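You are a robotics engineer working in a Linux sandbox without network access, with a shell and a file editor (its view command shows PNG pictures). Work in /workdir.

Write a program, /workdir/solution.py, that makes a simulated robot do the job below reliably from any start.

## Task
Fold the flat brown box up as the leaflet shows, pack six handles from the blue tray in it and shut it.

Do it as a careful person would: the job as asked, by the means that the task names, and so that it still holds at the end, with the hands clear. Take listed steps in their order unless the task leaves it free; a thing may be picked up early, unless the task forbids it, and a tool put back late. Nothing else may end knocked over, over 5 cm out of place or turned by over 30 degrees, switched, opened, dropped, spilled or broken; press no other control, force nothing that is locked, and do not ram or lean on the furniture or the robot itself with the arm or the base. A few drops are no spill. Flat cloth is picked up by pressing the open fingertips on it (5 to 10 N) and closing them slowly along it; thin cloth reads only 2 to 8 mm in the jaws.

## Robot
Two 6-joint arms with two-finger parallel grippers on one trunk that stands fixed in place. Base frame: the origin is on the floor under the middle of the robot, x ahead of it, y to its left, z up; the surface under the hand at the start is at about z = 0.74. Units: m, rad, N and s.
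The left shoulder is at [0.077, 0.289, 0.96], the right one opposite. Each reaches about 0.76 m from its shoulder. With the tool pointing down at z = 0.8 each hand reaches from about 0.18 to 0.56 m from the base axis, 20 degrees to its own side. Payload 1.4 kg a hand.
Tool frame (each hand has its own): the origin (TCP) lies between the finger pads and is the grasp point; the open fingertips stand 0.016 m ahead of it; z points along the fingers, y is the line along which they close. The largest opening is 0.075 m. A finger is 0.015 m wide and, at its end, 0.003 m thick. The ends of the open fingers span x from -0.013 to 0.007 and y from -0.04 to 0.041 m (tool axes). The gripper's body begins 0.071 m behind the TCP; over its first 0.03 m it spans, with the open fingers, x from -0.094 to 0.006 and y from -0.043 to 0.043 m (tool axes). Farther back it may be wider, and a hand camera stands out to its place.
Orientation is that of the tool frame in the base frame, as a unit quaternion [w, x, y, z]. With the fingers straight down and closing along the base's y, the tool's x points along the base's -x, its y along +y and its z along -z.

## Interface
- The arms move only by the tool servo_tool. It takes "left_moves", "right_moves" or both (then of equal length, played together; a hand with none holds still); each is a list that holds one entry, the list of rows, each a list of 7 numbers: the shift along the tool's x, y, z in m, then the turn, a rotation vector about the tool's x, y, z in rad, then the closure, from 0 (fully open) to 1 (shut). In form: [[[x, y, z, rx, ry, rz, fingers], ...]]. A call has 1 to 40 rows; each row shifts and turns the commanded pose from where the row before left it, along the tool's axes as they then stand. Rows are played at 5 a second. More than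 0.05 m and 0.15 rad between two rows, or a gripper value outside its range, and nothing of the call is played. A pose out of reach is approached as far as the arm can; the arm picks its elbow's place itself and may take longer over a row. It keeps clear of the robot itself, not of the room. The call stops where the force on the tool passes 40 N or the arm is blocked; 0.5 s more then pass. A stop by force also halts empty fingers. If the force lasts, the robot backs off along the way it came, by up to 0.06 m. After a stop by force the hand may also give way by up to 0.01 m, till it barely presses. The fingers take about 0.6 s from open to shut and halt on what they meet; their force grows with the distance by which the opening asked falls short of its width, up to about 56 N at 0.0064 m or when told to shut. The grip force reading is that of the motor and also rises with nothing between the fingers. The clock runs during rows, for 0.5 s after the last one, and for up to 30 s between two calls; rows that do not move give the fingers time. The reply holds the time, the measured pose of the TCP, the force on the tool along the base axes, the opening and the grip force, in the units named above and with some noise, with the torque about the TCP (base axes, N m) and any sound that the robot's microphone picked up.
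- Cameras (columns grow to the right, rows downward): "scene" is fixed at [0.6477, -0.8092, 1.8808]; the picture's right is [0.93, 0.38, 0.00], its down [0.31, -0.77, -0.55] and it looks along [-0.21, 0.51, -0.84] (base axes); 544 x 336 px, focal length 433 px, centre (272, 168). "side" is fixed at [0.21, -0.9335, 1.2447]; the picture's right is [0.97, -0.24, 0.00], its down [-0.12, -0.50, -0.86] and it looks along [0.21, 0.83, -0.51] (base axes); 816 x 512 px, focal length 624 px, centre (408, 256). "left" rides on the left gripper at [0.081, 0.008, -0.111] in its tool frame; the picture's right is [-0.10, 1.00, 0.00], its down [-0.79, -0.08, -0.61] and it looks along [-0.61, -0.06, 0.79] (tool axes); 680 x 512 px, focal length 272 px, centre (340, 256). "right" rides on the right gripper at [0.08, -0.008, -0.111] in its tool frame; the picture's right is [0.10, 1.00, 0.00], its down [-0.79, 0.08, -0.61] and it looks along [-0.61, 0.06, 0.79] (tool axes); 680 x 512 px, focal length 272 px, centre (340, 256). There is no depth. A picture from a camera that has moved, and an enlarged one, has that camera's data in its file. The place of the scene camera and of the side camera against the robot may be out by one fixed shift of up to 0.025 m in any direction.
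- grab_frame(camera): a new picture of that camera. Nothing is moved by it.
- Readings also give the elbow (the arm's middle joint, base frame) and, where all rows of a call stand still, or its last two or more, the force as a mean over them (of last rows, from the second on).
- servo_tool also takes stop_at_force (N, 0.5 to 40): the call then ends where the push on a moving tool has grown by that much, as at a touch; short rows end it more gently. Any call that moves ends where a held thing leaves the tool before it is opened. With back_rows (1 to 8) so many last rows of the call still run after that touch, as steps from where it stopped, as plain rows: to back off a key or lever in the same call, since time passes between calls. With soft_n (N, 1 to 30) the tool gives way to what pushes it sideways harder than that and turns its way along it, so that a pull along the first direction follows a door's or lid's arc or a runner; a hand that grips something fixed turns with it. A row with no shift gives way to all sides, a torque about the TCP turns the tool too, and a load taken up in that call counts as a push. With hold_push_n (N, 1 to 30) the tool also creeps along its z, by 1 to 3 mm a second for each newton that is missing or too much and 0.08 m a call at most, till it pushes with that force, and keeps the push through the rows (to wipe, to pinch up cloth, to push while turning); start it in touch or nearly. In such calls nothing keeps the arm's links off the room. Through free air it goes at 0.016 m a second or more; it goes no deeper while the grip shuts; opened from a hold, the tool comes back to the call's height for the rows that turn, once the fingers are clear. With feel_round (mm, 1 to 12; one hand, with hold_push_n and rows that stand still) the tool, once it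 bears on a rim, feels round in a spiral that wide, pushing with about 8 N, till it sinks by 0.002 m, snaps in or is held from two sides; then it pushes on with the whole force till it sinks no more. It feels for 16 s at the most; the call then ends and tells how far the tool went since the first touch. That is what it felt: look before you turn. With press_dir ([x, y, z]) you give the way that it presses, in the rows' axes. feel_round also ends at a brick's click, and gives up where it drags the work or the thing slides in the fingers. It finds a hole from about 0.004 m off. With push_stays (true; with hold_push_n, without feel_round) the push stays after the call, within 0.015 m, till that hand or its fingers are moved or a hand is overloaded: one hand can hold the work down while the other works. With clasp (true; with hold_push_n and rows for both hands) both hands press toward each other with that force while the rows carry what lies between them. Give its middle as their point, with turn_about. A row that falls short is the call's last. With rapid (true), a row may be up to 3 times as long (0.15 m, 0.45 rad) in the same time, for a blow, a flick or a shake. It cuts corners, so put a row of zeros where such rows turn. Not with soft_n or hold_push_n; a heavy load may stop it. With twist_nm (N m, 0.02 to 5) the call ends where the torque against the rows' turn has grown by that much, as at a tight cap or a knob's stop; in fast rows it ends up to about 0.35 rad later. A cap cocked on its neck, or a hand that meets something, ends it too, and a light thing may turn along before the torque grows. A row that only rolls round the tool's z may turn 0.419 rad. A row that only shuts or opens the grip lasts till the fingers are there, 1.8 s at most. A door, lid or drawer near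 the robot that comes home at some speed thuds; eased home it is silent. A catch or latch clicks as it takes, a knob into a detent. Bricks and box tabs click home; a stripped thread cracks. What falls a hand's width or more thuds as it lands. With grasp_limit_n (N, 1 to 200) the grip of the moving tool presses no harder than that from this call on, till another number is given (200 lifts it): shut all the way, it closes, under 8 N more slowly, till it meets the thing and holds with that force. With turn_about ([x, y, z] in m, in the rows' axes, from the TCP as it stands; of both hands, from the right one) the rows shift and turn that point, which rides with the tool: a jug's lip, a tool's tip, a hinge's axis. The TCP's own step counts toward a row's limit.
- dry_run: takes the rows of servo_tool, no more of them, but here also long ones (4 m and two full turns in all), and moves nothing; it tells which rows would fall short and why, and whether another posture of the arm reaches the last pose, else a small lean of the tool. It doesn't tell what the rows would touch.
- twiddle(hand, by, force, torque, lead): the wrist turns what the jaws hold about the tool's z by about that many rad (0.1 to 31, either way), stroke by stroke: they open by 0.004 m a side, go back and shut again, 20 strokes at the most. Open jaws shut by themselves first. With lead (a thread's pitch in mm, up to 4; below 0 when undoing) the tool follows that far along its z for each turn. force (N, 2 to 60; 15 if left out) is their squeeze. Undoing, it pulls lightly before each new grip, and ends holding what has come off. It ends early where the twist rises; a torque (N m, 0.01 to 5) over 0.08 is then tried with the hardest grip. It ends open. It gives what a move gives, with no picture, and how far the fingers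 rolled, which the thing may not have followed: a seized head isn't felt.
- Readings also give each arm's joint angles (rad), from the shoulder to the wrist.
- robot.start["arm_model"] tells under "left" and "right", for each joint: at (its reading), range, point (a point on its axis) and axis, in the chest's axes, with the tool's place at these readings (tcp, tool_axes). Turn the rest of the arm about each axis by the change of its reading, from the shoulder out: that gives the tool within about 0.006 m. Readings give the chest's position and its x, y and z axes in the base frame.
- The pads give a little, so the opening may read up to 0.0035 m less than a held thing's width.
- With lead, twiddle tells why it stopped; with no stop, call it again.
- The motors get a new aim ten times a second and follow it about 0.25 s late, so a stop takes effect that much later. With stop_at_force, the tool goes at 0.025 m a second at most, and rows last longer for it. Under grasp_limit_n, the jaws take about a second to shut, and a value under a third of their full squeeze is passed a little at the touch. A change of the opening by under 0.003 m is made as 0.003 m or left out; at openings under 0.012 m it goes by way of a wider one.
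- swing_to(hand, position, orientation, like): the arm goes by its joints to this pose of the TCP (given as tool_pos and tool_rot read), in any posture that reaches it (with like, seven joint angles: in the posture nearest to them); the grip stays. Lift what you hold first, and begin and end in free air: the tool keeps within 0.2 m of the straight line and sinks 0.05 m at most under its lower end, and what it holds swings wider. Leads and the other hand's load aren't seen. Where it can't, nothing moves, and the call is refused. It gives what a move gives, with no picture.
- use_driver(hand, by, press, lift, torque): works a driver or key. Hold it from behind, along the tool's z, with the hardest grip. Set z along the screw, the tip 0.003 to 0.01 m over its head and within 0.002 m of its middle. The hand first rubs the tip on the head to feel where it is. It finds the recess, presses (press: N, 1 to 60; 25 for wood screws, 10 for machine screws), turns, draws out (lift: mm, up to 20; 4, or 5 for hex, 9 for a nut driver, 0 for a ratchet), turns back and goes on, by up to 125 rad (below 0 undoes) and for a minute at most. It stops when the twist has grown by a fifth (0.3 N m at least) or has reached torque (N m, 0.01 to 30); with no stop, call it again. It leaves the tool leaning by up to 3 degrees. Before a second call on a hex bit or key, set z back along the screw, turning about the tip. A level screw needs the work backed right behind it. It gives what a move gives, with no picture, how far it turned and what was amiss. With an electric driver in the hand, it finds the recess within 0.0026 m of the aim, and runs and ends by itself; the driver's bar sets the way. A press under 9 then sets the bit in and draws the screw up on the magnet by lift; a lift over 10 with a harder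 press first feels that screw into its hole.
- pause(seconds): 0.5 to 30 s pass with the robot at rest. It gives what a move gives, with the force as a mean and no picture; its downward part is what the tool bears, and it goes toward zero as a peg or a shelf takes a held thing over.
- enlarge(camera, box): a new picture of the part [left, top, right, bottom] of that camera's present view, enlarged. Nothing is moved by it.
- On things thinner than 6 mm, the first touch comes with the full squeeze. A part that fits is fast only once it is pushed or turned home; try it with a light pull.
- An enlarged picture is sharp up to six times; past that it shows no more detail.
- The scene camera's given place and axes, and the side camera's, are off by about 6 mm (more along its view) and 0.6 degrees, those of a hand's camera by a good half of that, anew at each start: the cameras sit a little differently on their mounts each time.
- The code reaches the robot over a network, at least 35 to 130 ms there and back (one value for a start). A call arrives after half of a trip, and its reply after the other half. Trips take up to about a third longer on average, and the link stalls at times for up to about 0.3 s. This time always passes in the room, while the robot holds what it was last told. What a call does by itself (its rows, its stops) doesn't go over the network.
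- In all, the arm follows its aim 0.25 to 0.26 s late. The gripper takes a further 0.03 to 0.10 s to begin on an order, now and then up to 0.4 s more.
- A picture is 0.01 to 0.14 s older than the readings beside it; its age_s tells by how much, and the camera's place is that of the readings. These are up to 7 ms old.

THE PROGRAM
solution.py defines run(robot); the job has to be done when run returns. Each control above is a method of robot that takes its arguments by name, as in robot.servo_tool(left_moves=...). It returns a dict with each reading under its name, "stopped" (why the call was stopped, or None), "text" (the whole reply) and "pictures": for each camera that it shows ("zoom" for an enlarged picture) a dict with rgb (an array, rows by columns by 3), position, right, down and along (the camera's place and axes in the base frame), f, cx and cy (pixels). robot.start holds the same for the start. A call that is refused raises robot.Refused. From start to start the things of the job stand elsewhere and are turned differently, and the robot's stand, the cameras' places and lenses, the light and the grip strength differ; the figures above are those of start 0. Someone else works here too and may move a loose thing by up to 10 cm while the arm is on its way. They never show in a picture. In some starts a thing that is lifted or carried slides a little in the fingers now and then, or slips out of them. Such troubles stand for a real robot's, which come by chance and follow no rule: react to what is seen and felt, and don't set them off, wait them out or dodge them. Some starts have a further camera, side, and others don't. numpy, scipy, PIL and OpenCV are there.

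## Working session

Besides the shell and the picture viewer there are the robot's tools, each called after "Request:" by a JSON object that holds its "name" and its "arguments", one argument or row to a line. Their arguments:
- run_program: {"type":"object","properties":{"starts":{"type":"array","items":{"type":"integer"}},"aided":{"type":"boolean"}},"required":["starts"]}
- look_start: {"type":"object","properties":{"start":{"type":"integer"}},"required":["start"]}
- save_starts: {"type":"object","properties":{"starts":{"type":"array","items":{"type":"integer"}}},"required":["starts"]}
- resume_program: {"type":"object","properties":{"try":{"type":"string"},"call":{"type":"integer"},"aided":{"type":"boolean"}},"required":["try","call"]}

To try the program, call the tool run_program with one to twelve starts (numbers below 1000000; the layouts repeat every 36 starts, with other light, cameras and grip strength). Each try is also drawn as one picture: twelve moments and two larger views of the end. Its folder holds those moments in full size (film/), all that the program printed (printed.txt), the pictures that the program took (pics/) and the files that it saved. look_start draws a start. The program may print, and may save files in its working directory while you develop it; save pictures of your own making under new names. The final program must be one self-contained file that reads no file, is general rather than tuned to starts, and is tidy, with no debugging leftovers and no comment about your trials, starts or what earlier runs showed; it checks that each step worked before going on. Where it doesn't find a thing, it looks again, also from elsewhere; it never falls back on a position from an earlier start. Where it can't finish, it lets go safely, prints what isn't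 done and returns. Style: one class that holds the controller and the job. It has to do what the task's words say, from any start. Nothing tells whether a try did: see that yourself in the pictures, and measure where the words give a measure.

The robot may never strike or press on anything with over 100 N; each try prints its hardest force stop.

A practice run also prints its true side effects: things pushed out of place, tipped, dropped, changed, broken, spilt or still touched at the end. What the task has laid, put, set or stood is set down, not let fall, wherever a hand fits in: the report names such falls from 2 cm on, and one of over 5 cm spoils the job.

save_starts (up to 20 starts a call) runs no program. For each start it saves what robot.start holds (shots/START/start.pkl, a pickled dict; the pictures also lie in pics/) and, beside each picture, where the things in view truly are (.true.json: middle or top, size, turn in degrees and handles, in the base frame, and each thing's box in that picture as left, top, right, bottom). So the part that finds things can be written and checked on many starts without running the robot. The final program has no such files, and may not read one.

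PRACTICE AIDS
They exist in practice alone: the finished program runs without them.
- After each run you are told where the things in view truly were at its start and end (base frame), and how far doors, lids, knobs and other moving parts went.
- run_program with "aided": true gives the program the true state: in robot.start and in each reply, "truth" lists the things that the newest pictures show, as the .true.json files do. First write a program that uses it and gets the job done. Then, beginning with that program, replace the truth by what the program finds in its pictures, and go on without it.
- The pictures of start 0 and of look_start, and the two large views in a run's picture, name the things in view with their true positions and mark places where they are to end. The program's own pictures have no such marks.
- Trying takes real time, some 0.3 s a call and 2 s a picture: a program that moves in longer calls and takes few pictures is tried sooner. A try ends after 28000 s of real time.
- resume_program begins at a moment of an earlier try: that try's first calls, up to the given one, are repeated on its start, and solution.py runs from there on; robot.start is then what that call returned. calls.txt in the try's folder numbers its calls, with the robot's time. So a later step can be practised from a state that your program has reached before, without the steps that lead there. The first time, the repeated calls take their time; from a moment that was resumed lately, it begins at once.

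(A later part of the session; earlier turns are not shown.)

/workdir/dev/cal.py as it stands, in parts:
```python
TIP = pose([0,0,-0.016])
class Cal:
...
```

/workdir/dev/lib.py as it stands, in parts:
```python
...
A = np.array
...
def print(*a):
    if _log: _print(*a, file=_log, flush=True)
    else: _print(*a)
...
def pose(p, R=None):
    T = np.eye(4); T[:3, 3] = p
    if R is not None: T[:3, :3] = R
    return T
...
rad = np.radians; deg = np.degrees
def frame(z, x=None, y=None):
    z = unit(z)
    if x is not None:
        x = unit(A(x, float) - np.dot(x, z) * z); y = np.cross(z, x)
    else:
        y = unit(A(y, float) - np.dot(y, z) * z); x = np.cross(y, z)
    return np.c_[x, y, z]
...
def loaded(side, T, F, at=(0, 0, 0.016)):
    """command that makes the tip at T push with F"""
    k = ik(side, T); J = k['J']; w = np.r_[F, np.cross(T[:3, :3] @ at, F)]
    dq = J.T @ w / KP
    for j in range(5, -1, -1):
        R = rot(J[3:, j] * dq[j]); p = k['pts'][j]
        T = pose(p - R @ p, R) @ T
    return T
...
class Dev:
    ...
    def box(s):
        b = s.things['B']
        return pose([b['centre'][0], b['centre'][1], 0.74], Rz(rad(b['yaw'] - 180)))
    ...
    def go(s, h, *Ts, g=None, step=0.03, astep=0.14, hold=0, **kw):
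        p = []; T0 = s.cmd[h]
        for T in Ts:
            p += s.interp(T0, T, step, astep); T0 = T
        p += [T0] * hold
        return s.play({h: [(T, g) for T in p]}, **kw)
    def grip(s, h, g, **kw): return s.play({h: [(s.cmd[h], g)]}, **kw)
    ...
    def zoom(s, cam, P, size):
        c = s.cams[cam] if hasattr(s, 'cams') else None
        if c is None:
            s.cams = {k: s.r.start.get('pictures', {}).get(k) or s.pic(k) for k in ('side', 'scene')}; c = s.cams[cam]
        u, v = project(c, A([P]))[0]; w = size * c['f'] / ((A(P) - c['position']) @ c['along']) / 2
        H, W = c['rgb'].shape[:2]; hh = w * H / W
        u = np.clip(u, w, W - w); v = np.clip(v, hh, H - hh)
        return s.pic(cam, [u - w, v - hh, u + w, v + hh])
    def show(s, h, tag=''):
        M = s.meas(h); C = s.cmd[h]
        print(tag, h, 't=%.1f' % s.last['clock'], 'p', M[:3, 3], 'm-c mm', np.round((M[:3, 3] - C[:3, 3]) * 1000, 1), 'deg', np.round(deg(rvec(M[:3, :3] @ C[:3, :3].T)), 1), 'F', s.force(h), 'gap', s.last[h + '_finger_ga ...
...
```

View /tmp/m.png

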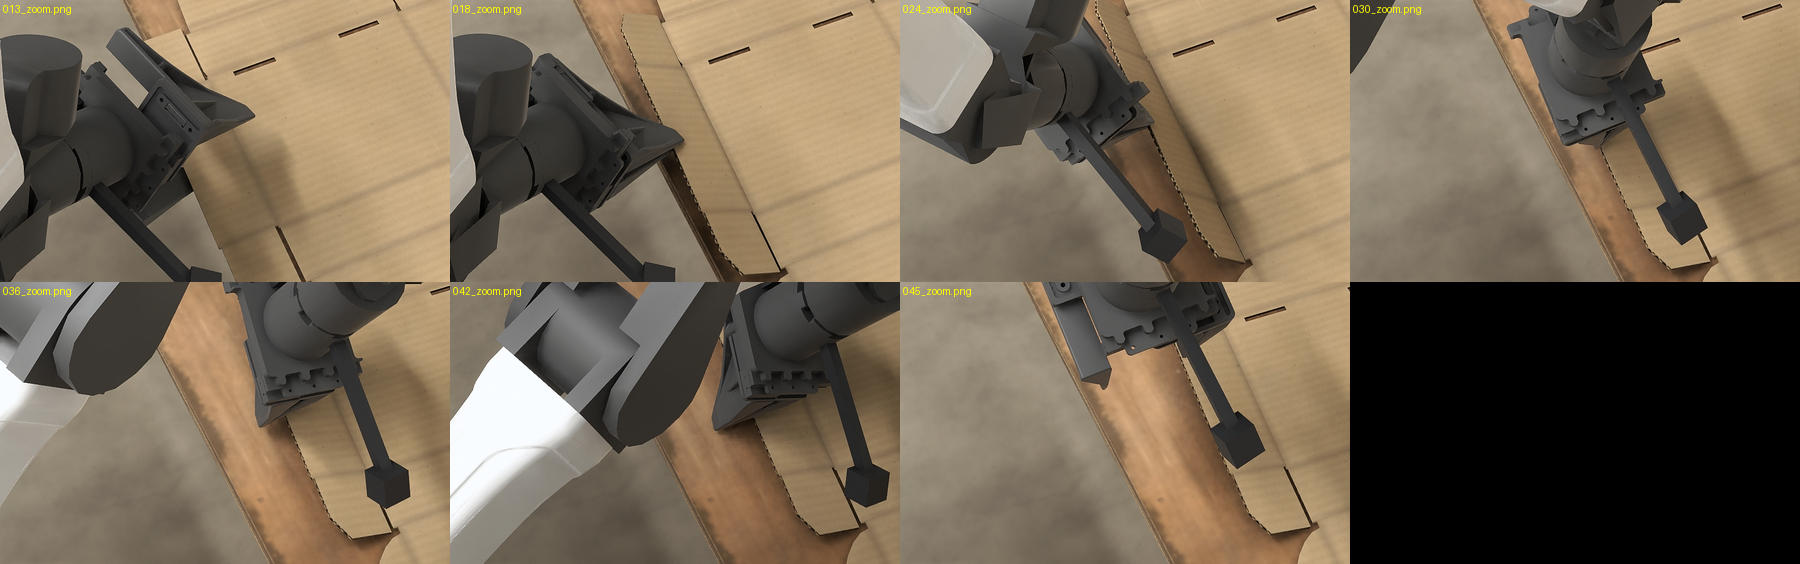

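```bash
cd /workdir; ls; ls dev runs; cat dev/lib.py
```

```text
__pycache__
dev
pics
runs
shots
solution.py
start0
dev:
b.sh
cal.py
e1.py
e2.py
e3.py
e4.py
lib.py
mont.py
util.py
vis0.py

runs:
002_start0
003_start0
004_start0
005_start12
006_start12
007_start12
008_start12
009_start12
010_start14
011_start14
012_start14
import numpy as np, time, os, json, pickle
from scipy.spatial.transform import Rotation as Rot
np.set_printoptions(precision=4, suppress=True, linewidth=160)
A = np.array
_log = open('log.txt', 'w') if __name__ != 'lib' else None
_print = print
def print(*a):
    if _log: _print(*a, file=_log, flush=True)
    else: _print(*a)
def unit(v):
    v = A(v, float); return v / np.linalg.norm(v)
def rot(v): return Rot.from_rotvec(v).as_matrix()
def rvec(R): return Rot.from_matrix(R).as_rotvec()
def Rz(a): return rot([0, 0, a])
def quat2R(q): return Rot.from_quat([q[1], q[2], q[3], q[0]]).as_matrix()
def R2quat(R):
    x, y, z, w = Rot.from_matrix(R).as_quat(); return [w, x, y, z]
def pose(p, R=None):
    T = np.eye(4); T[:3, 3] = p
    if R is not None: T[:3, :3] = R
    return T
inv = np.linalg.inv
DOWN = np.diag([-1., 1., -1.])
rad = np.radians; deg = np.degrees
def frame(z, x=None, y=None):
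    z = unit(z)
    if x is not None:
        x = unit(A(x, float) - np.dot(x, z) * z); y = np.cross(z, x)
    else:
        y = unit(A(y, float) - np.dot(y, z) * z); x = np.cross(y, z)
    return np.c_[x, y, z]
def ik(side, T):
    """joint angles (geometric) and margins"""
    s = 1 if side == 'left' else -1
    x, z = T[:3, 0], T[:3, 2]
    W = T[:3, 3] - 0.1665 * z - 0.044 * x - A([0.06, 0.3 * s, 0.96])
    az = np.arctan2(W[1], W[0])
    e = A([np.cos(az), np.sin(az), 0]); n = A([-e[1], e[0], 0])
    q5 = np.arcsin(np.clip(z @ n, -1, 1))
    ph = np.arctan2(z @ e, z[2]) % (2 * np.pi)
    l = np.sin(ph) * e + np.cos(ph) * A([0, 0, 1.])
    P = W - 0.074 * l
    r, h = P @ e - 0.02, P[2]
    d = np.hypot(r, h)
    L1, L2 = 0.264, 0.2523
    c = np.clip((d * d - L1 * L1 - L2 * L2) / (2 * L1 * L2), -1, 1)
    b = np.arccos(c)
    q2 = np.arctan2(r, h) - np.arctan2(L2 * np.sin(b), L1 + L2 * np.cos(b))
    q3 = b + 0.2405
    q4 = ph - q2 - q3
    x0 = np.cross(n, l)
    q6 = np.arctan2(np.cross(x0, x) @ z, x0 @ x)
    b0 = A([0.06, 0.3 * s, 0.96]); S = b0 + 0.02 * e; El = S + L1 * (np.sin(q2) * e + np.cos(q2) * A([0, 0, 1.]))
    pts = [b0, S, El, P + b0, W + b0, W + b0]; axes = [A([0, 0, 1.]), n, n, n, -x0, z]
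    J = A([np.r_[np.cross(a, T[:3, 3] - p), a] for p, a in zip(pts, axes)]).T
    return dict(q=A([az, q2, q3, q4, q5, q6]), reach=L1 + L2 - d, J=J, pts=A(pts))
KP = A([80, 80, 80, 10, 10, 10.])
def loaded(side, T, F, at=(0, 0, 0.016)):
    """command that makes the tip at T push with F"""
    k = ik(side, T); J = k['J']; w = np.r_[F, np.cross(T[:3, :3] @ at, F)]
    dq = J.T @ w / KP
    for j in range(5, -1, -1):
        R = rot(J[3:, j] * dq[j]); p = k['pts'][j]
        T = pose(p - R @ p, R) @ T
    return T
def feasible(side, T, m=0.1):
    k = ik(side, T); q = k['q']
    return k['reach'] > 0.012 and abs(q[3]) < 1.536 - m and abs(q[4]) < 1.536 - m and abs(q[5]) < 2.059 - m and q[2] < 3.05 - m
class Dev:
    def __init__(s, robot):
        s.r = robot; s.last = robot.start
        if 'left_tool_pos' not in s.last: s.last = robot.pause(seconds=0.5)
        s.cmd = {h: s.meas(h) for h in ('left', 'right')}
        s.g = {h: float(np.clip(1 - s.last[h + '_finger_gap'] / 0.075, 0, 1)) for h in ('left', 'right')}
        for h in s.g:
            if s.g[h] > 0.9: s.g[h] = 1.0
        s.things = {}; s.note(robot.start); s.n = 0; s.hist = []
    def note(s, r):
        if 'left_tool_pos' in r: s.last = r
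        for t in r.get('truth', []) or []:
            s.things[t['name'].replace('flat brown box', 'B').strip()] = t
        s.lasttruth = r.get('truth', [])
        return r
    def meas(s, h): return pose(s.last[h + '_tool_pos'], quat2R(s.last[h + '_tool_rot']))
    def force(s, h): return A(s.last.get(h + '_mean force', s.last[h + '_wrist_force']))
    def angles(s):
        return {t['name'][15:]: t['now'] for t in s.lasttruth if abs(t.get('now', 0)) > 0.5}
    def box(s):
        b = s.things['B']
        return pose([b['centre'][0], b['centre'][1], 0.74], Rz(rad(b['yaw'] - 180)))
    def interp(s, T0, T1, step, astep, n=None):
        w = rvec(T0[:3, :3].T @ T1[:3, :3]); d = T1[:3, 3] - T0[:3, 3]
        n = n or max(1, int(np.ceil(max(np.linalg.norm(d) / step, np.linalg.norm(w) / astep))))
        return [pose(T0[:3, 3] + d * k / n, T0[:3, :3] @ rot(w * k / n)) for k in range(1, n + 1)]
    def play(s, paths, **kw):
        """paths: {hand: [(T, g)]}"""
        n = max(len(p) for p in paths.values())
        for i in range(0, n, 40):
            args = {}
            for h, p in paths.items():
                p = p + [p[-1]] * (n - len(p)); rows = []
                for T, g in p[i:i + 40]:
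                    D = inv(s.cmd[h]) @ T
                    if g is not None: s.g[h] = g
                    rows.append([float(v) for v in (*D[:3, 3], *rvec(D[:3, :3]), s.g[h])]); s.cmd[h] = T
                args[h + '_moves'] = [rows]
            r = s.note(s.r.servo_tool(**args, **kw))
            s.hist.append(({h: s.cmd[h].copy() for h in s.cmd}, {k: v for k, v in r.items() if k not in ('truth', 'text')}))
            odd = [l for l in r['text'].split('\n') if not l.startswith(('left_','right_','clock','chest')) and 'joints allow' not in l]
            if odd: print('NOTE', odd)
            if r['stopped'] or any('short' in l for l in odd):
                for h in paths: s.cmd[h] = s.meas(h)
                break
        return r
    def go(s, h, *Ts, g=None, step=0.03, astep=0.14, hold=0, **kw):
        p = []; T0 = s.cmd[h]
        for T in Ts:
            p += s.interp(T0, T, step, astep); T0 = T
        p += [T0] * hold
        return s.play({h: [(T, g) for T in p]}, **kw)
    def grip(s, h, g, **kw): return s.play({h: [(s.cmd[h], g)]}, **kw)
    def pic(s, cam, box=None):
        r = s.note(s.r.enlarge(camera=cam, box=[int(b) for b in box]) if box is not None else s.r.grab_frame(camera=cam))
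        return r['pictures']['zoom' if box is not None else cam]
    def zoom(s, cam, P, size):
        c = s.cams[cam] if hasattr(s, 'cams') else None
        if c is None:
            s.cams = {k: s.r.start.get('pictures', {}).get(k) or s.pic(k) for k in ('side', 'scene')}; c = s.cams[cam]
        u, v = project(c, A([P]))[0]; w = size * c['f'] / ((A(P) - c['position']) @ c['along']) / 2
        H, W = c['rgb'].shape[:2]; hh = w * H / W
        u = np.clip(u, w, W - w); v = np.clip(v, hh, H - hh)
        return s.pic(cam, [u - w, v - hh, u + w, v + hh])
    def show(s, h, tag=''):
        M = s.meas(h); C = s.cmd[h]
        print(tag, h, 't=%.1f' % s.last['clock'], 'p', M[:3, 3], 'm-c mm', np.round((M[:3, 3] - C[:3, 3]) * 1000, 1), 'deg', np.round(deg(rvec(M[:3, :3] @ C[:3, :3].T)), 1), 'F', s.force(h), 'gap', s.last[h + '_finger_gap'])
def project(c, P):
    Q = (A(P) - c['position']) @ np.c_[c['right'], c['down'], c['along']]
    return Q[..., :2] / Q[..., 2:] * c['f'] + [c['cx'], c['cy']]
HAND = A([  # x y z r in the tool frame
 (0,0,.008,.007),(-.004,0,-.008,.011),(-.008,0,-.028,.017),(-.035,0,-.03,.014),(-.012,0,-.05,.025),(-.045,0,-.05,.022),(-.078,0,-.052,.017),
 (-.012,.025,-.075,.02),(-.012,-.025,-.075,.02),(-.045,.025,-.075,.02),(-.045,-.025,-.075,.02),(-.078,.025,-.078,.02),(-.078,-.025,-.078,.02),
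 (-.044,0,-.11,.034),(-.044,0,-.145,.034),(-.044,0,-.178,.034),(.02,0,-.118,.01),(.05,0,-.115,.01),(.08,0,-.111,.02)])
def spheres(side, T, k=None):
    k = k or ik(side, T); _, S, E, P, W, _ = k['pts']; ax = k['J'][3:, 4]
    out = [np.c_[HAND[:, :3] @ T[:3, :3].T + T[:3, 3], HAND[:, 3]]]
    l = unit(W - P); f = unit(P - E); up = np.cross(f, k['J'][3:, 3])
    out.append([[*(W + 0.05 * ax), .035], [*(P + 0.045 * ax + 0.02 * l), .03], [*P, .04]])
    out.append([[*(E + (P - E) * t + up * 0.058 * (1 - t)), .035] for t in np.linspace(0, .85, 6)])
    out.append([[*(S + (E - S) * t), .042] for t in np.linspace(0.4, 1, 4)])
    return np.vstack(out)
def clearance(a, b):
    D = np.linalg.norm(a[:, None, :3] - b[None, :, :3], axis=2) - a[:, None, 3] - b[None, :, 3]
    return D.min(), np.unravel_index(D.argmin(), D.shape)
```

```bash
cd /workdir; cat dev/vis0.py dev/cal.py dev/e4.py dev/util.py dev/b.sh dev/mont.py
```

```text
import cv2
from scipy.ndimage import map_coordinates
HALF = A([(0,176.5),(29,176.5),(31,179),(63,179),(65,176.5),(80.3,176.5),(83.3,124.7),(89.5,124.7),(89.5,132),(122,132),(132,113),(132,73.5),(134.4,73.5),(134.4,-73.5),(132,-73.5),(132,-107),(122,-127),(89.5,-127),(82,-127.5),(95,-133),(105,-143),(113,-156),(121.3,-173),(121.3,-243),(82.3,-258),(82.3,-266),(77,-266),(64.7,-305),(0,-305)])/1000
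OUT = np.vstack([HALF, HALF[::-1]*[-1,1]])
def chroma(rgb):
    f = np.log(cv2.GaussianBlur(rgb.astype(np.float32),(0,0),0.7)+4)
    return f[...,1]-f[...,0]
def campose(c): return pose(c['position'], np.c_[c['right'],c['down'],c['along']])
def outline(step=0.004):
    P=[];N=[]
    for a,b in zip(OUT,np.roll(OUT,-1,0)):
        L=np.linalg.norm(b-a)
        if L<0.008: continue
        t=(b-a)/L
        for s in np.arange(0.003,L-0.002,step): P.append(a+t*s); N.append([-t[1],t[0]])
    return np.c_[A(P),np.full(len(P),0.0027)], np.c_[A(N),np.zeros(len(N))]
def fit_flat(c, B, ranges=(30,20,12,8,5,3,3)):
    """box pose as seen by this camera (in its given frame)"""
    P,N=outline(); ch=chroma(c['rgb']); dark=cv2.dilate((cv2.GaussianBlur(c['rgb'],(0,0),1.5).astype(float) @ [1,0,-1.]<0.18*cv2.GaussianBlur(c['rgb'],(0,0),1.5)[...,0]+4).astype(np.uint8),np.ones((7,7)))
    H,W=ch.shape; B=B.copy(); C=campose(c)
    for rg in ranges:
        Pw=P@B[:3,:3].T+B[:3,3]; uv=project(c,Pw); T=np.cross(N,[0,0,1])@B[:3,:3].T
        t=project(c,Pw+T*1e-3)-uv; t/=np.linalg.norm(t,axis=1,keepdims=True); n=np.c_[-t[:,1],t[:,0]]
        n*=np.sign(np.sum(n*(project(c,Pw+N@B[:3,:3].T*1e-3)-uv),1))[:,None]
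        s=np.arange(-rg-3,rg+3.01,0.5); q=uv[:,None]+s[None,:,None]*n[:,None]-0.5
        pr=np.mean([map_coordinates(ch,[q[...,1]+k*t[:,None,1],q[...,0]+k*t[:,None,0]],order=1,mode='nearest') for k in(-1.5,0,1.5)],0)
        bad=map_coordinates(dark,[q[...,1],q[...,0]],order=0,mode='constant',cval=1)>0
        k=np.r_[np.ones(4),0,-np.ones(4)]/4
        g=cv2.filter2D(pr,-1,k[None]); g[bad]=0; g[:,:5]=0; g[:,-5:]=0
        j=np.argmax(g,1); i=np.arange(len(j)); ok=(g[i,j]>0.04)&((Pw-c['position'])@c['along']>0.03)
        j=np.clip(j,1,len(s)-2); a,b,d=g[i,j-1],g[i,j],g[i,j+1]; off=s[j]+0.25*(a-d)/np.minimum(a-2*b+d,-1e-6)
        tgt=uv+n*off[:,None]
        for it in range(4):
            Pw=P@B[:3,:3].T+B[:3,3]; r=np.sum((project(c,Pw)-tgt)*n,1); J=[]
            for e in np.eye(6)*1e-5:
                D=C@pose(e[:3],rot(e[3:]))@inv(C); J.append((np.sum((project(c,Pw@D[:3,:3].T+D[:3,3])-tgt)*n,1)-r)/1e-5)
            J=A(J).T; w=ok/(1+(r/max(0.5,rg/5))**2); pri=np.r_[[1/0.01]*3,[1/0.2]*3]*rg/10
            x=-np.linalg.solve(J.T@(J*w[:,None])+np.diag(pri**2),J.T@(w*r)); B=C@pose(x[:3],rot(x[3:]))@inv(C)@B
    return B, int((ok&(abs(r)<1.5)).sum()), float(np.median(abs(r[ok]))) if ok.any() else 9
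TIP = pose([0,0,-0.016])
class Cal:
    def __init__(s, d, h, B):
        s.d, s.h, s.B = d, h, B
        c = d.pic(h); B2, n, m = fit_flat(c, B); E = B @ inv(B2); M = d.meas(h); Tt = E @ M
        print('fit', h, n, round(m,2), 'err mm', np.round((Tt-M)[:3,3]*1000,1), 'deg', np.round(deg(rvec(E[:3,:3])),1))
        s.dp, s.dR = (Tt-M)[:3,3], E[:3,:3]
    def __call__(s, T, F=(0,0,0)):
        T = s.B @ T @ TIP
        return loaded(s.h, pose(T[:3,3]-s.dp, s.dR.T @ T[:3,:3]), s.B[:3,:3] @ F)
    def tip(s):
        M = s.d.meas(s.h)
        return (inv(s.B) @ pose(M[:3,3]+s.dp, s.dR @ M[:3,:3]) @ inv(TIP))[:3,3]
    def show(s, tag=''):
        print(tag, s.h, 'tip', np.round(s.tip()*1000,1), 'F', np.round(s.B[:3,:3].T @ s.d.force(s.h),1), s.d.angles())
def run(robot):
    d = Dev(robot); B = d.box()
    R0 = Rz(0.5)@DOWN
    P = lambda u,v,z: pose([u,v,z], R0)
    d.go('right', B@P(0,-0.05,0.05)@TIP, g=0.3, hold=2); cr = Cal(d,'right',B)
    d.go('right', cr(P(0,-0.05,0.008)), cr(P(0,-0.05,0.002),[0,0,-4]), hold=2, step=0.01); cr.show('press')
    d.go('right', cr(P(-0.04,-0.05,0.002),[-1.5,0,-4]), cr(P(-0.04,-0.05,0.002),[0,0,-4]), hold=1, step=0.005); cr.show('dragged')
    d.go('right', cr(P(-0.04,-0.05,0.002)), cr(P(-0.04,-0.05,0.1)), step=0.02)
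    d.pic('right'); B = d.box(); print(d.things['B'])
    al = rad(25)
    def W(phi, r):
        phi = rad(phi); e = A([-np.cos(phi),0,np.sin(phi)])
        return pose(A([-0.0865,0.0,0.0013])+r*e, frame(-e*np.cos(al)+A([0,np.sin(al),0]), x=[0,-1,0]))
    for a in (35,90,130): print(ik('right', B@W(a,0.02)@TIP)['q'], ik('right', B@W(a,0.02)@TIP)['reach'])
    Z = (B@[-0.09,0,0.02,1])[:3]
    d.go('right', B@W(35,0.08)@TIP, g=0, hold=2); cr = Cal(d,'right',B)
    d.go('right', cr(W(35,0.02)), hold=1, step=0.015); d.zoom('side', Z, 0.35); cr.show('in')
    a0 = 35
    for a1 in (35,60,90,110,130):
        d.go('right', cr(W(a0,0.02)), g=0.5); d.go('right', cr(W(a0,0.02)), g=1, hold=3); cr.show('shut')
        d.go('right', *[cr(W(a,0.02),[0,0,-1.5]) for a in np.linspace(a0,a1,6)], hold=2); d.zoom('side', Z, 0.35); cr.show(a1); print(d.things['B'], d.last['right_torque'])
        a0 = max(35, a1-25)
        d.go('right', cr(W(a0,0.02)), g=0.2, hold=3); cr.show('open'); print(d.things['B'])
    d.go('right', cr(W(90,0.02)), cr(W(90,0.1)), hold=1); d.zoom('side', Z, 0.35); cr.show('away')
    for k in range(3): d.note(robot.pause(seconds=3)); print(d.angles())
import sys, json, glob, numpy as np, cv2
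sys.path.insert(0,'/workdir/dev')
from lib import *
from PIL import Image
def load(png):
    c = {k:(np.array(v) if isinstance(v,list) else v) for k,v in json.load(open(png[:-4]+'.json')).items()}
    c['rgb'] = np.array(Image.open(png).convert('RGB')); return c
def rect(c, B, u0,u1,v0,v1, ppm, z=0.0027):
    us = np.arange(u0,u1,1/ppm); vs=np.arange(v1,v0,-1/ppm)
    U,V = np.meshgrid(us,vs)
    P = np.stack([U,V,np.full_like(U,z)],-1) @ B[:3,:3].T + B[:3,3]
    uv = project(c,P).astype(np.float32)-0.5
    return cv2.remap(c['rgb'],uv[...,0],uv[...,1],cv2.INTER_CUBIC)
def grid(im,u0,u1,v0,v1,ppm,step=0.01):
    im=im.copy(); o=im.copy()
    for u in np.arange(np.ceil(u0/step)*step,u1,step):
        x=int(round((u-u0)*ppm)); cv2.line(o,(x,0),(x,im.shape[0]),(0,255,255),1)
        if round(u*1000)%20==0: cv2.putText(im,'%d'%round(u*1000),(x-10,12),0,0.4,(255,255,255),1)
    for v in np.arange(np.ceil(v0/step)*step,v1,step):
        y=int(round((v1-v)*ppm)); cv2.line(o,(0,y),(im.shape[1],y),(0,255,255),1)
        if round(v*1000)%20==0: cv2.putText(im,'%d'%round(v*1000),(0,y),0,0.4,(255,255,255),1)
    return cv2.addWeighted(im,0.8,o,0.2,0)
#!/bin/bash
# b.sh file... : concatenates into solution.py
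cd /workdir; cat "$@" > solution.py; python3 -m py_compile solution.py
import sys,glob
from PIL import Image, ImageDraw
# mont.py cols width files...
cols=int(sys.argv[1]); w=int(sys.argv[2]); fs=sys.argv[3:]
ims=[Image.open(f).convert('RGB') for f in fs]
ims=[im.resize((w,int(im.size[1]*w/im.size[0])),Image.LANCZOS) for im in ims]
H=max(i.size[1] for i in ims); rows=(len(ims)+cols-1)//cols
o=Image.new('RGB',(w*cols,H*rows))
for i,im in enumerate(ims):
    ImageDraw.Draw(im).text((3,3),fs[i].split('/')[-1],fill=(255,255,0)); o.paste(im,((i%cols)*w,(i//cols)*H))
o.save('/tmp/m.png')
```

View /workdir/start0/pics/000_side.png

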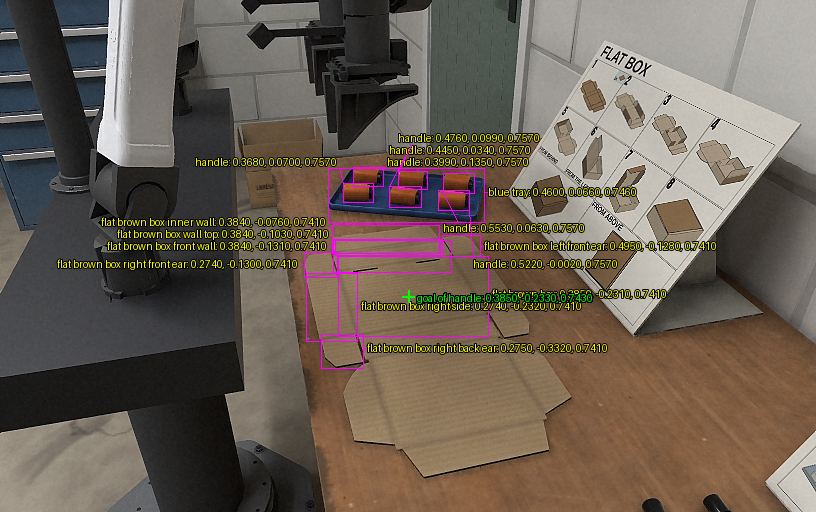

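```bash
cd /workdir; ls runs/002_start0/pics runs/003_start0/pics runs/004_start0/pics runs/012_start14/ runs/012_start14/pics; cat shots/0/pics/000_side.true.json | head -c 6000
```

```text
runs/002_start0/pics:
000_left.json
000_left.png
000_right.json
000_right.png
000_scene.json
000_scene.png
000_side.json
000_side.png
001_zoom.json
001_zoom.png
002_zoom.json
002_zoom.png
003_zoom.json
003_zoom.png
004_zoom.json
004_zoom.png
005_zoom.json
005_zoom.png
006_zoom.json
006_zoom.png
007_zoom.json
007_zoom.png
008_zoom.json
008_zoom.png

runs/003_start0/pics:
000_left.json
000_left.png
000_right.json
000_right.png
000_scene.json
000_scene.png
000_side.json
000_side.png
015_side.json
015_side.png
016_zoom.json
016_zoom.png

runs/004_start0/pics:
000_left.json
000_left.png
000_right.json
000_right.png
000_scene.json
000_scene.png
000_side.json
000_side.png
003_zoom.json
003_zoom.png
004_zoom.json
004_zoom.png
007_zoom.json
007_zoom.png
008_zoom.json
008_zoom.png
011_zoom.json
011_zoom.png
012_zoom.json
012_zoom.png
013_right.json
013_right.png
015_right.json
015_right.png
017_right.json
017_right.png
020_right.json
020_right.png
022_right.json
022_right.png
025_right.json
025_right.png

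runs/012_start14/:
calls.txt
film
film.png
log.txt
pics
printed.txt
solution.py

runs/012_start14/pics:
000_left.json
000_left.png
000_right.json
000_right.png
000_scene.json
000_scene.png
000_side.json
000_side.png
002_right.json
002_right.png
008_right.json
008_right.png
010_right.json
010_right.png
013_zoom.json
013_zoom.png
018_zoom.json
018_zoom.png
024_zoom.json
024_zoom.png
030_zoom.json
030_zoom.png
036_zoom.json
036_zoom.png
042_zoom.json
042_zoom.png
045_zoom.json
045_zoom.png
{"time_s": 0.0, "things": [{"name": "flat brown box", "centre": [0.385, -0.231, 0.741], "size": [0.173, 0.153, 0.003], "yaw": -180.0, "tilt": 0, "foot_top_z": [0.74, 0.743], "box": [338, 256, 488, 336]}, {"name": "handle", "centre": [0.368, 0.07, 0.757], "size": [0.028, 0.052, 0.028], "yaw": 73.0, "tilt": 2, "foot_top_z": [0.742, 0.772], "box": [343, 183, 373, 202]}, {"name": "flat brown box inside", "top": [0.385, -0.233, 0.743], "size": [0.146, 0.116], "yaw": -180.0}, {"name": "handle", "centre": [0.399, 0.135, 0.757], "size": [0.028, 0.052, 0.028], "yaw": 63.0, "tilt": 2, "foot_top_z": [0.742, 0.772], "box": [353, 167, 383, 186]}, {"name": "handle", "centre": [0.445, 0.034, 0.757], "size": [0.028, 0.052, 0.028], "yaw": 62.0, "tilt": 2, "foot_top_z": [0.742, 0.772], "box": [389, 186, 421, 207]}, {"name": "handle", "centre": [0.476, 0.099, 0.757], "size": [0.028, 0.052, 0.028], "yaw": 70.0, "tilt": 2, "foot_top_z": [0.742, 0.772], "box": [398, 171, 427, 189]}, {"name": "handle", "centre": [0.553, 0.063, 0.757], "size": [0.028, 0.052, 0.028], "yaw": 59.0, "tilt": 2, "foot_top_z": [0.742, 0.772], "box": [443, 173, 474, 193]}, {"name": "handle", "centre": [0.522, -0.002, 0.757], "size": [0.028, 0.052, 0.028], "yaw": 69.0, "tilt": 2, "foot_top_z": [0.742, 0.772], "box": [438, 190, 469, 210]},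 {"name": "flat brown box right front ear", "centre": [0.274, -0.13, 0.741], "handles": [[0.278, -0.107, 0.741]], "moves": "turns", "axis": [1.0, 0.01, 0.0], "pivot": [0.273, -0.159, 0.741], "now": -0.0, "shut_open": [90.0, 0.0], "box": [304, 252, 337, 277]}, {"name": "flat brown box front wall", "centre": [0.384, -0.131, 0.741], "moves": "turns", "axis": [1.0, 0.01, 0.0], "pivot": [0.384, -0.155, 0.741], "now": -0.0, "shut_open": [90.0, 0.0], "box": [333, 240, 451, 272]}, {"name": "flat brown box wall top", "centre": [0.384, -0.103, 0.741], "moves": "turns", "axis": [1.0, 0.01, 0.0], "pivot": [0.384, -0.107, 0.741], "now": -0.0, "shut_open": [90.0, 0.0], "box": [335, 239, 440, 255]}, {"name": "flat brown box inner wall", "centre": [0.384, -0.076, 0.741], "handles": [[0.384, -0.061, 0.741]], "moves": "turns", "axis": [1.0, 0.01, 0.0], "pivot": [0.384, -0.1, 0.741], "now": 0.0, "shut_open": [90.0, 0.0], "box": [332, 225, 439, 253]}, {"name": "flat brown box right side", "centre": [0.274, -0.232, 0.741], "moves": "turns", "axis": [-0.01, 1.0, 0.0], "pivot": [0.298, -0.232, 0.741], "now": 0.0, "shut_open": [90.0, 0.0], "box": [306, 273, 357, 341]}, {"name": "blue tray", "centre": [0.46, 0.066, 0.746], "size": [0.16, 0.26, 0.013], "yaw": 65.0, "tilt": 0, "foot_top_z": [0.74, 0.753], "box": [328, 168, 484, 222]}, {"name": "flat brown box left front ear", "centre": [0.495, -0.128, 0.741], "handles": [[0.485, -0.105, 0.741]], "moves": "turns", "axis": [1.0, 0.01, 0.0], "pivot": [0.495, -0.157, 0.741], "now": -0.0, "shut_open": [90.0, 0.0], "box": [442, 235, 480, 256]}, {"name": "flat brown box right back ear", "centre": [0.275, -0.332, 0.741], "handles": [[0.279, -0.353, 0.741]], "moves": "turns", "axis": [-1.0, -0.01, 0.0], "pivot": [0.274, -0.305, 0.741], "now": 0.0, "shut_open":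 [90.0, 0.0], "box": [321, 334, 363, 368]}]}
```

```bash
cd /workdir; python3 dev/mont.py 2 800 runs/002_start0/pics/00[1-4]_zoom.png; cat runs/012_start14/log.txt
```

```text
fit right 135 0.25 err mm [ 0.4  9.8 -2.2] deg [-1.7 -1.5  1.8]
press right tip [ -2.4 -48.4   1. ] F [-2.4 -0.3  4.5] {}
dragged right tip [-32.1 -49.    1.3] F [4.8 1.  3.1] {}
{'name': 'flat brown box', 'centre': [0.487, -0.102, 0.742], 'size': [0.173, 0.153, 0.003], 'yaw': 177.0, 'tilt': 0, 'foot_top_z': [0.74, 0.743]}
[ 0.792   0.769   2.6975 -1.3246 -0.2778 -1.1087] 0.34265782484677887
[ 0.4541  0.5905  1.9172  0.4115  0.3785 -1.0215] 0.1709429061906408
[ 0.3254  1.4339  0.5116  1.703   0.6532 -1.207 ] 0.0047349312294158175
fit right 108 0.15 err mm [-4.   5.2  1.2] deg [-1.3 -2.3 -1.3]
in right tip [-102.1    0.9   14.2] F [-0.2 -0.4  0.4] {}
shut right tip [-96.6   5.2  22. ] F [-0.8  0.2  0.4] {'right side': 30.6, 'back wall': 0.7}
35 right tip [-98.9   3.6  18.1] F [0.5 0.7 1.7] {'right side': 32.7}
{'name': 'flat brown box', 'centre': [0.509, -0.102, 0.742], 'size': [0.173, 0.153, 0.003], 'yaw': 176.0, 'tilt': 0, 'foot_top_z': [0.74, 0.744]} [0.05, -0.23, 0.06]
open right tip [-95.8   3.1  23.8] F [-0.7 -0.2  1. ] {'right side': 13.8}
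{'name': 'flat brown box', 'centre': [0.511, -0.104, 0.742], 'size': [0.173, 0.153, 0.003], 'yaw': 177.0, 'tilt': 0, 'foot_top_z': [0.74, 0.743]}
shut right tip [-98.5   2.9  18.1] F [ 0.2  0.2 -0.1] {'right side': 29.4}
60 right tip [-83.2   4.9  31.9] F [-1.  -0.5  2.7] {'right side': 50.9}
{'name': 'flat brown box', 'centre': [0.523, -0.101, 0.741], 'size': [0.173, 0.153, 0.003], 'yaw': 176.0, 'tilt': 0, 'foot_top_z': [0.74, 0.743]} [0.03, -0.33, -0.07]
open right tip [-101.8    0.2   14.3] F [ 0.7 -0.1  1.1] {'right side': 22.5}
{'name': 'flat brown box', 'centre': [0.529, -0.104, 0.742], 'size': [0.173, 0.153, 0.003], 'yaw': 176.0, 'tilt': 0, 'foot_top_z': [0.74, 0.743]}
shut right tip [-108.    -1.8    7.9] F [-0.6 -0.1  0.1] {'right side': 22.5}
90 right tip [-90.9  -2.5  19.3] F [-1.6 -0.5  0.7] {'right side': 21.1}
{'name': 'flat brown box', 'centre': [0.535, -0.105, 0.741], 'size': [0.173, 0.153, 0.003], 'yaw': 176.0, 'tilt': 0, 'foot_top_z': [0.74, 0.743]} [-0.03, 0.04, -0.04]
open right tip [-94.5  -0.5  17.8] F [ 1.4  0.6 -1.2] {'right side': 19.6}
{'name': 'flat brown box', 'centre': [0.565, -0.112, 0.742], 'size': [0.173, 0.153, 0.003], 'yaw': 173.0, 'tilt': 0, 'foot_top_z': [0.74, 0.743]}
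shut right tip [-95.5  -1.3  18. ] F [ 0.1  0.1 -0.8] {'right side': 19.6}
110 right tip [-79.   -1.5  18.4] F [-2.9 -0.7  0.9] {'right side': 19.6}
{'name': 'flat brown box', 'centre': [0.565, -0.112, 0.742], 'size': [0.173, 0.153, 0.003], 'yaw': 173.0, 'tilt': 0, 'foot_top_z': [0.74, 0.743]} [0.0, 0.01, 0.01]
open right tip [-87.4  -0.5  19.3] F [ 1.8  0.7 -1.3] {'right side': 16.8}
{'name': 'flat brown box', 'centre': [0.579, -0.115, 0.742], 'size': [0.173, 0.153, 0.003], 'yaw': 173.0, 'tilt': 0, 'foot_top_z': [0.74, 0.743]}
shut right tip [-88.5  -1.1  19.9] F [ 0.9 -0.1 -0.6] {'right side': 16.8}
NOTE ['right hand out of reach, approached as far as the arm can: row 11 (row 11: joint 4 at its end (1 is at the shoulder); short by 0.004 m and 0.07 rad)']
130 right tip [-73.8  -0.7  12.9] F [-1.1 -0.6  0.5] {'right side': 16.8}
{'name': 'flat brown box', 'centre': [0.579, -0.115, 0.742], 'size': [0.173, 0.153, 0.003], 'yaw': 173.0, 'tilt': 0, 'foot_top_z': [0.74, 0.743]} [-0.04, 0.02, -0.02]
open right tip [-83.9  -2.6  16.8] F [ 2.4  0.6 -0.8] {'right side': 17.1}
{'name': 'flat brown box', 'centre': [0.581, -0.115, 0.741], 'size': [0.173, 0.153, 0.003], 'yaw': 173.0, 'tilt': 0, 'foot_top_z': [0.74, 0.743]}
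away right tip [-89.4  -3.6  98. ] F [ 2.1  0.3 -0.5] {'right side': 17.2}
{'right side': 17.2}
{'right side': 17.2}
{'right side': 17.2}
```

View /tmp/m.png

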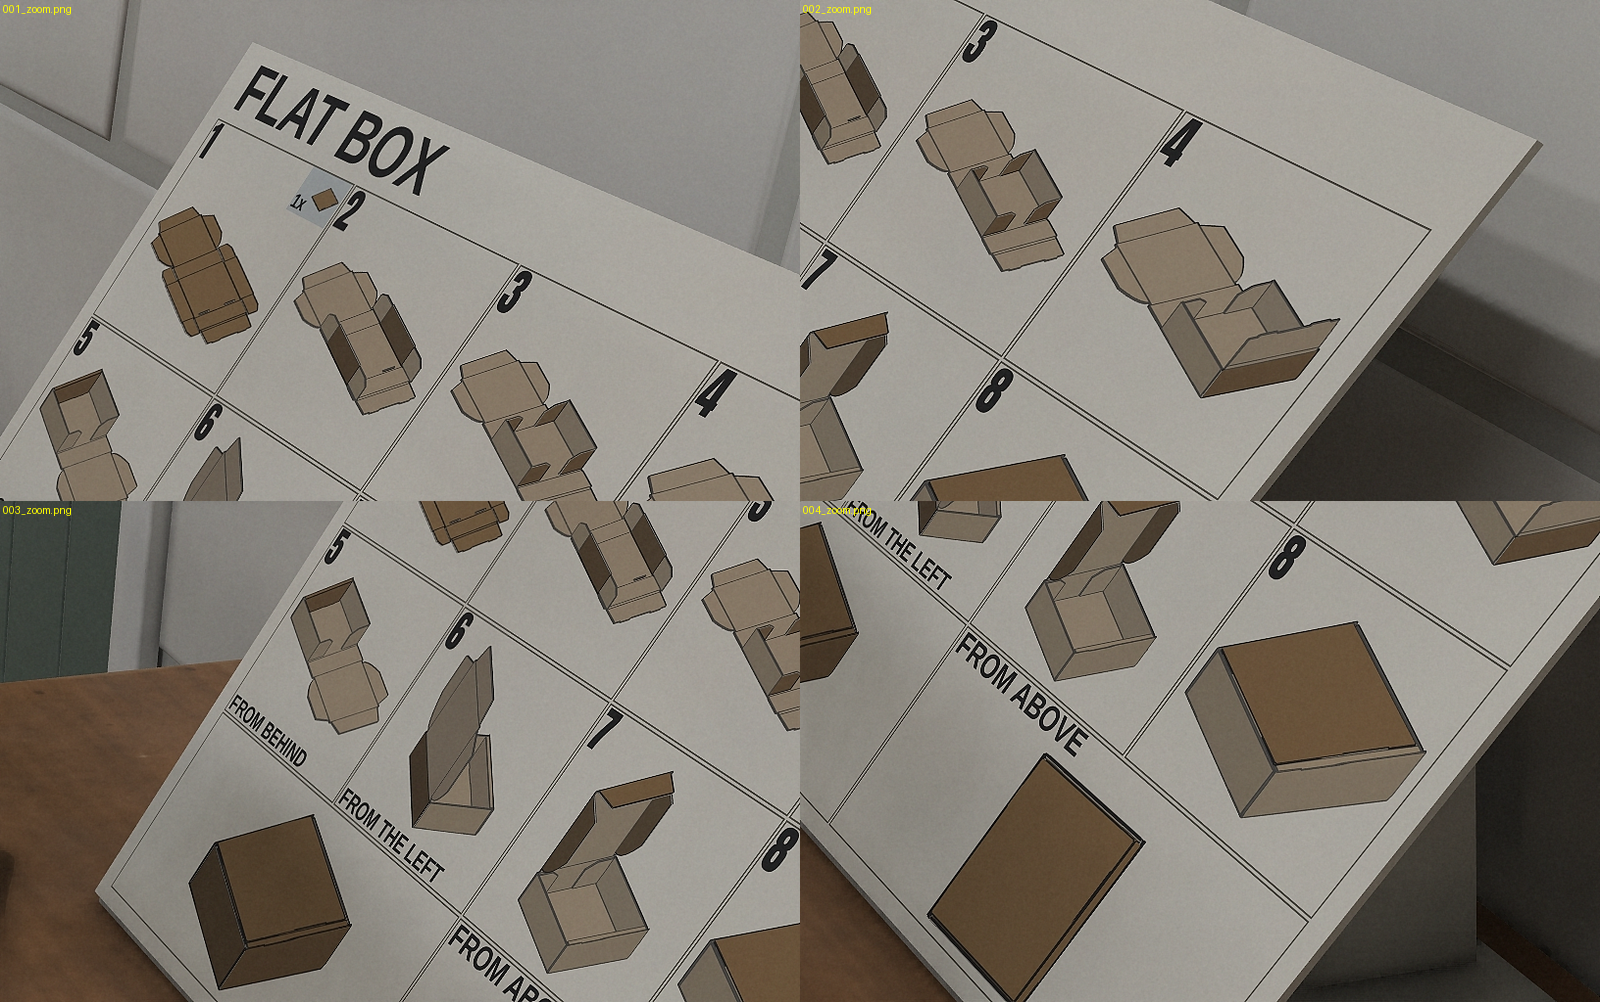

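```bash
cd /workdir; cat > dev/e5.py <<'EOF'
def run(robot):
    d = Dev(robot); B = d.box(); h='right'
    def P(ui, v, zi, w, phi):
        phi = rad(phi); e = A([np.cos(phi),0,np.sin(phi)])
        return pose(A([ui,v,zi])+e*w/2, frame([np.sin(phi),0,-np.cos(phi)], x=[0,-1,0]))
    Z = (B@[0.11,0,0.02,1])[:3]
    d.go(h, B@P(0.07,0,0.045,0.074,-2)@TIP, g=0, hold=2); cr = Cal(d,h,B)
    d.go(h, cr(P(0.07,0,0.015,0.074,-2)), hold=2); cr = Cal(d,h,B)
    d.go(h, cr(P(0.07,0,0.005,0.074,-2)), cr(P(0.07,0,0.0027,0.074,-2.5),[0,0,-10]), hold=2, step=0.01); cr.show('press'); d.zoom('side', Z, 0.2)
    d.go(h, cr(P(0.07,0,0.0027,0.066,-2.5),[0,0,-10]), g=1, hold=5, grasp_limit_n=6); cr.show('shut'); d.show(h); d.zoom('side', Z, 0.2)
    L=0.048
    for phi in (3,8,15,25):
        # edge on a circle round the crease
        a=0.0165; c=np.cos(rad(phi)); w=a*c+np.sqrt(L*L-a*a*(1-c*c))
        T = P(0.07,0,0.0027,w,phi); 
        d.go(h, loaded(h, pose((B@T@TIP)[:3,3]-cr.dp, cr.dR.T@(B@T@TIP)[:3,:3]), A([0,0,-10.]), at=(0,w/2,0.016)), hold=2, astep=0.04); cr.show(phi); d.show(h); d.zoom('side', Z, 0.2); print(d.things['B'])
    d.grip(h, 0); d.go(h, cr(P(0.07,0,0.05,0.074,10)), hold=2); d.zoom('side', Z, 0.2); cr.show('away'); print(d.things['B'])
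EOF
dev/b.sh dev/lib.py dev/vis0.py dev/cal.py dev/e5.py
```

```text
(no output)
```

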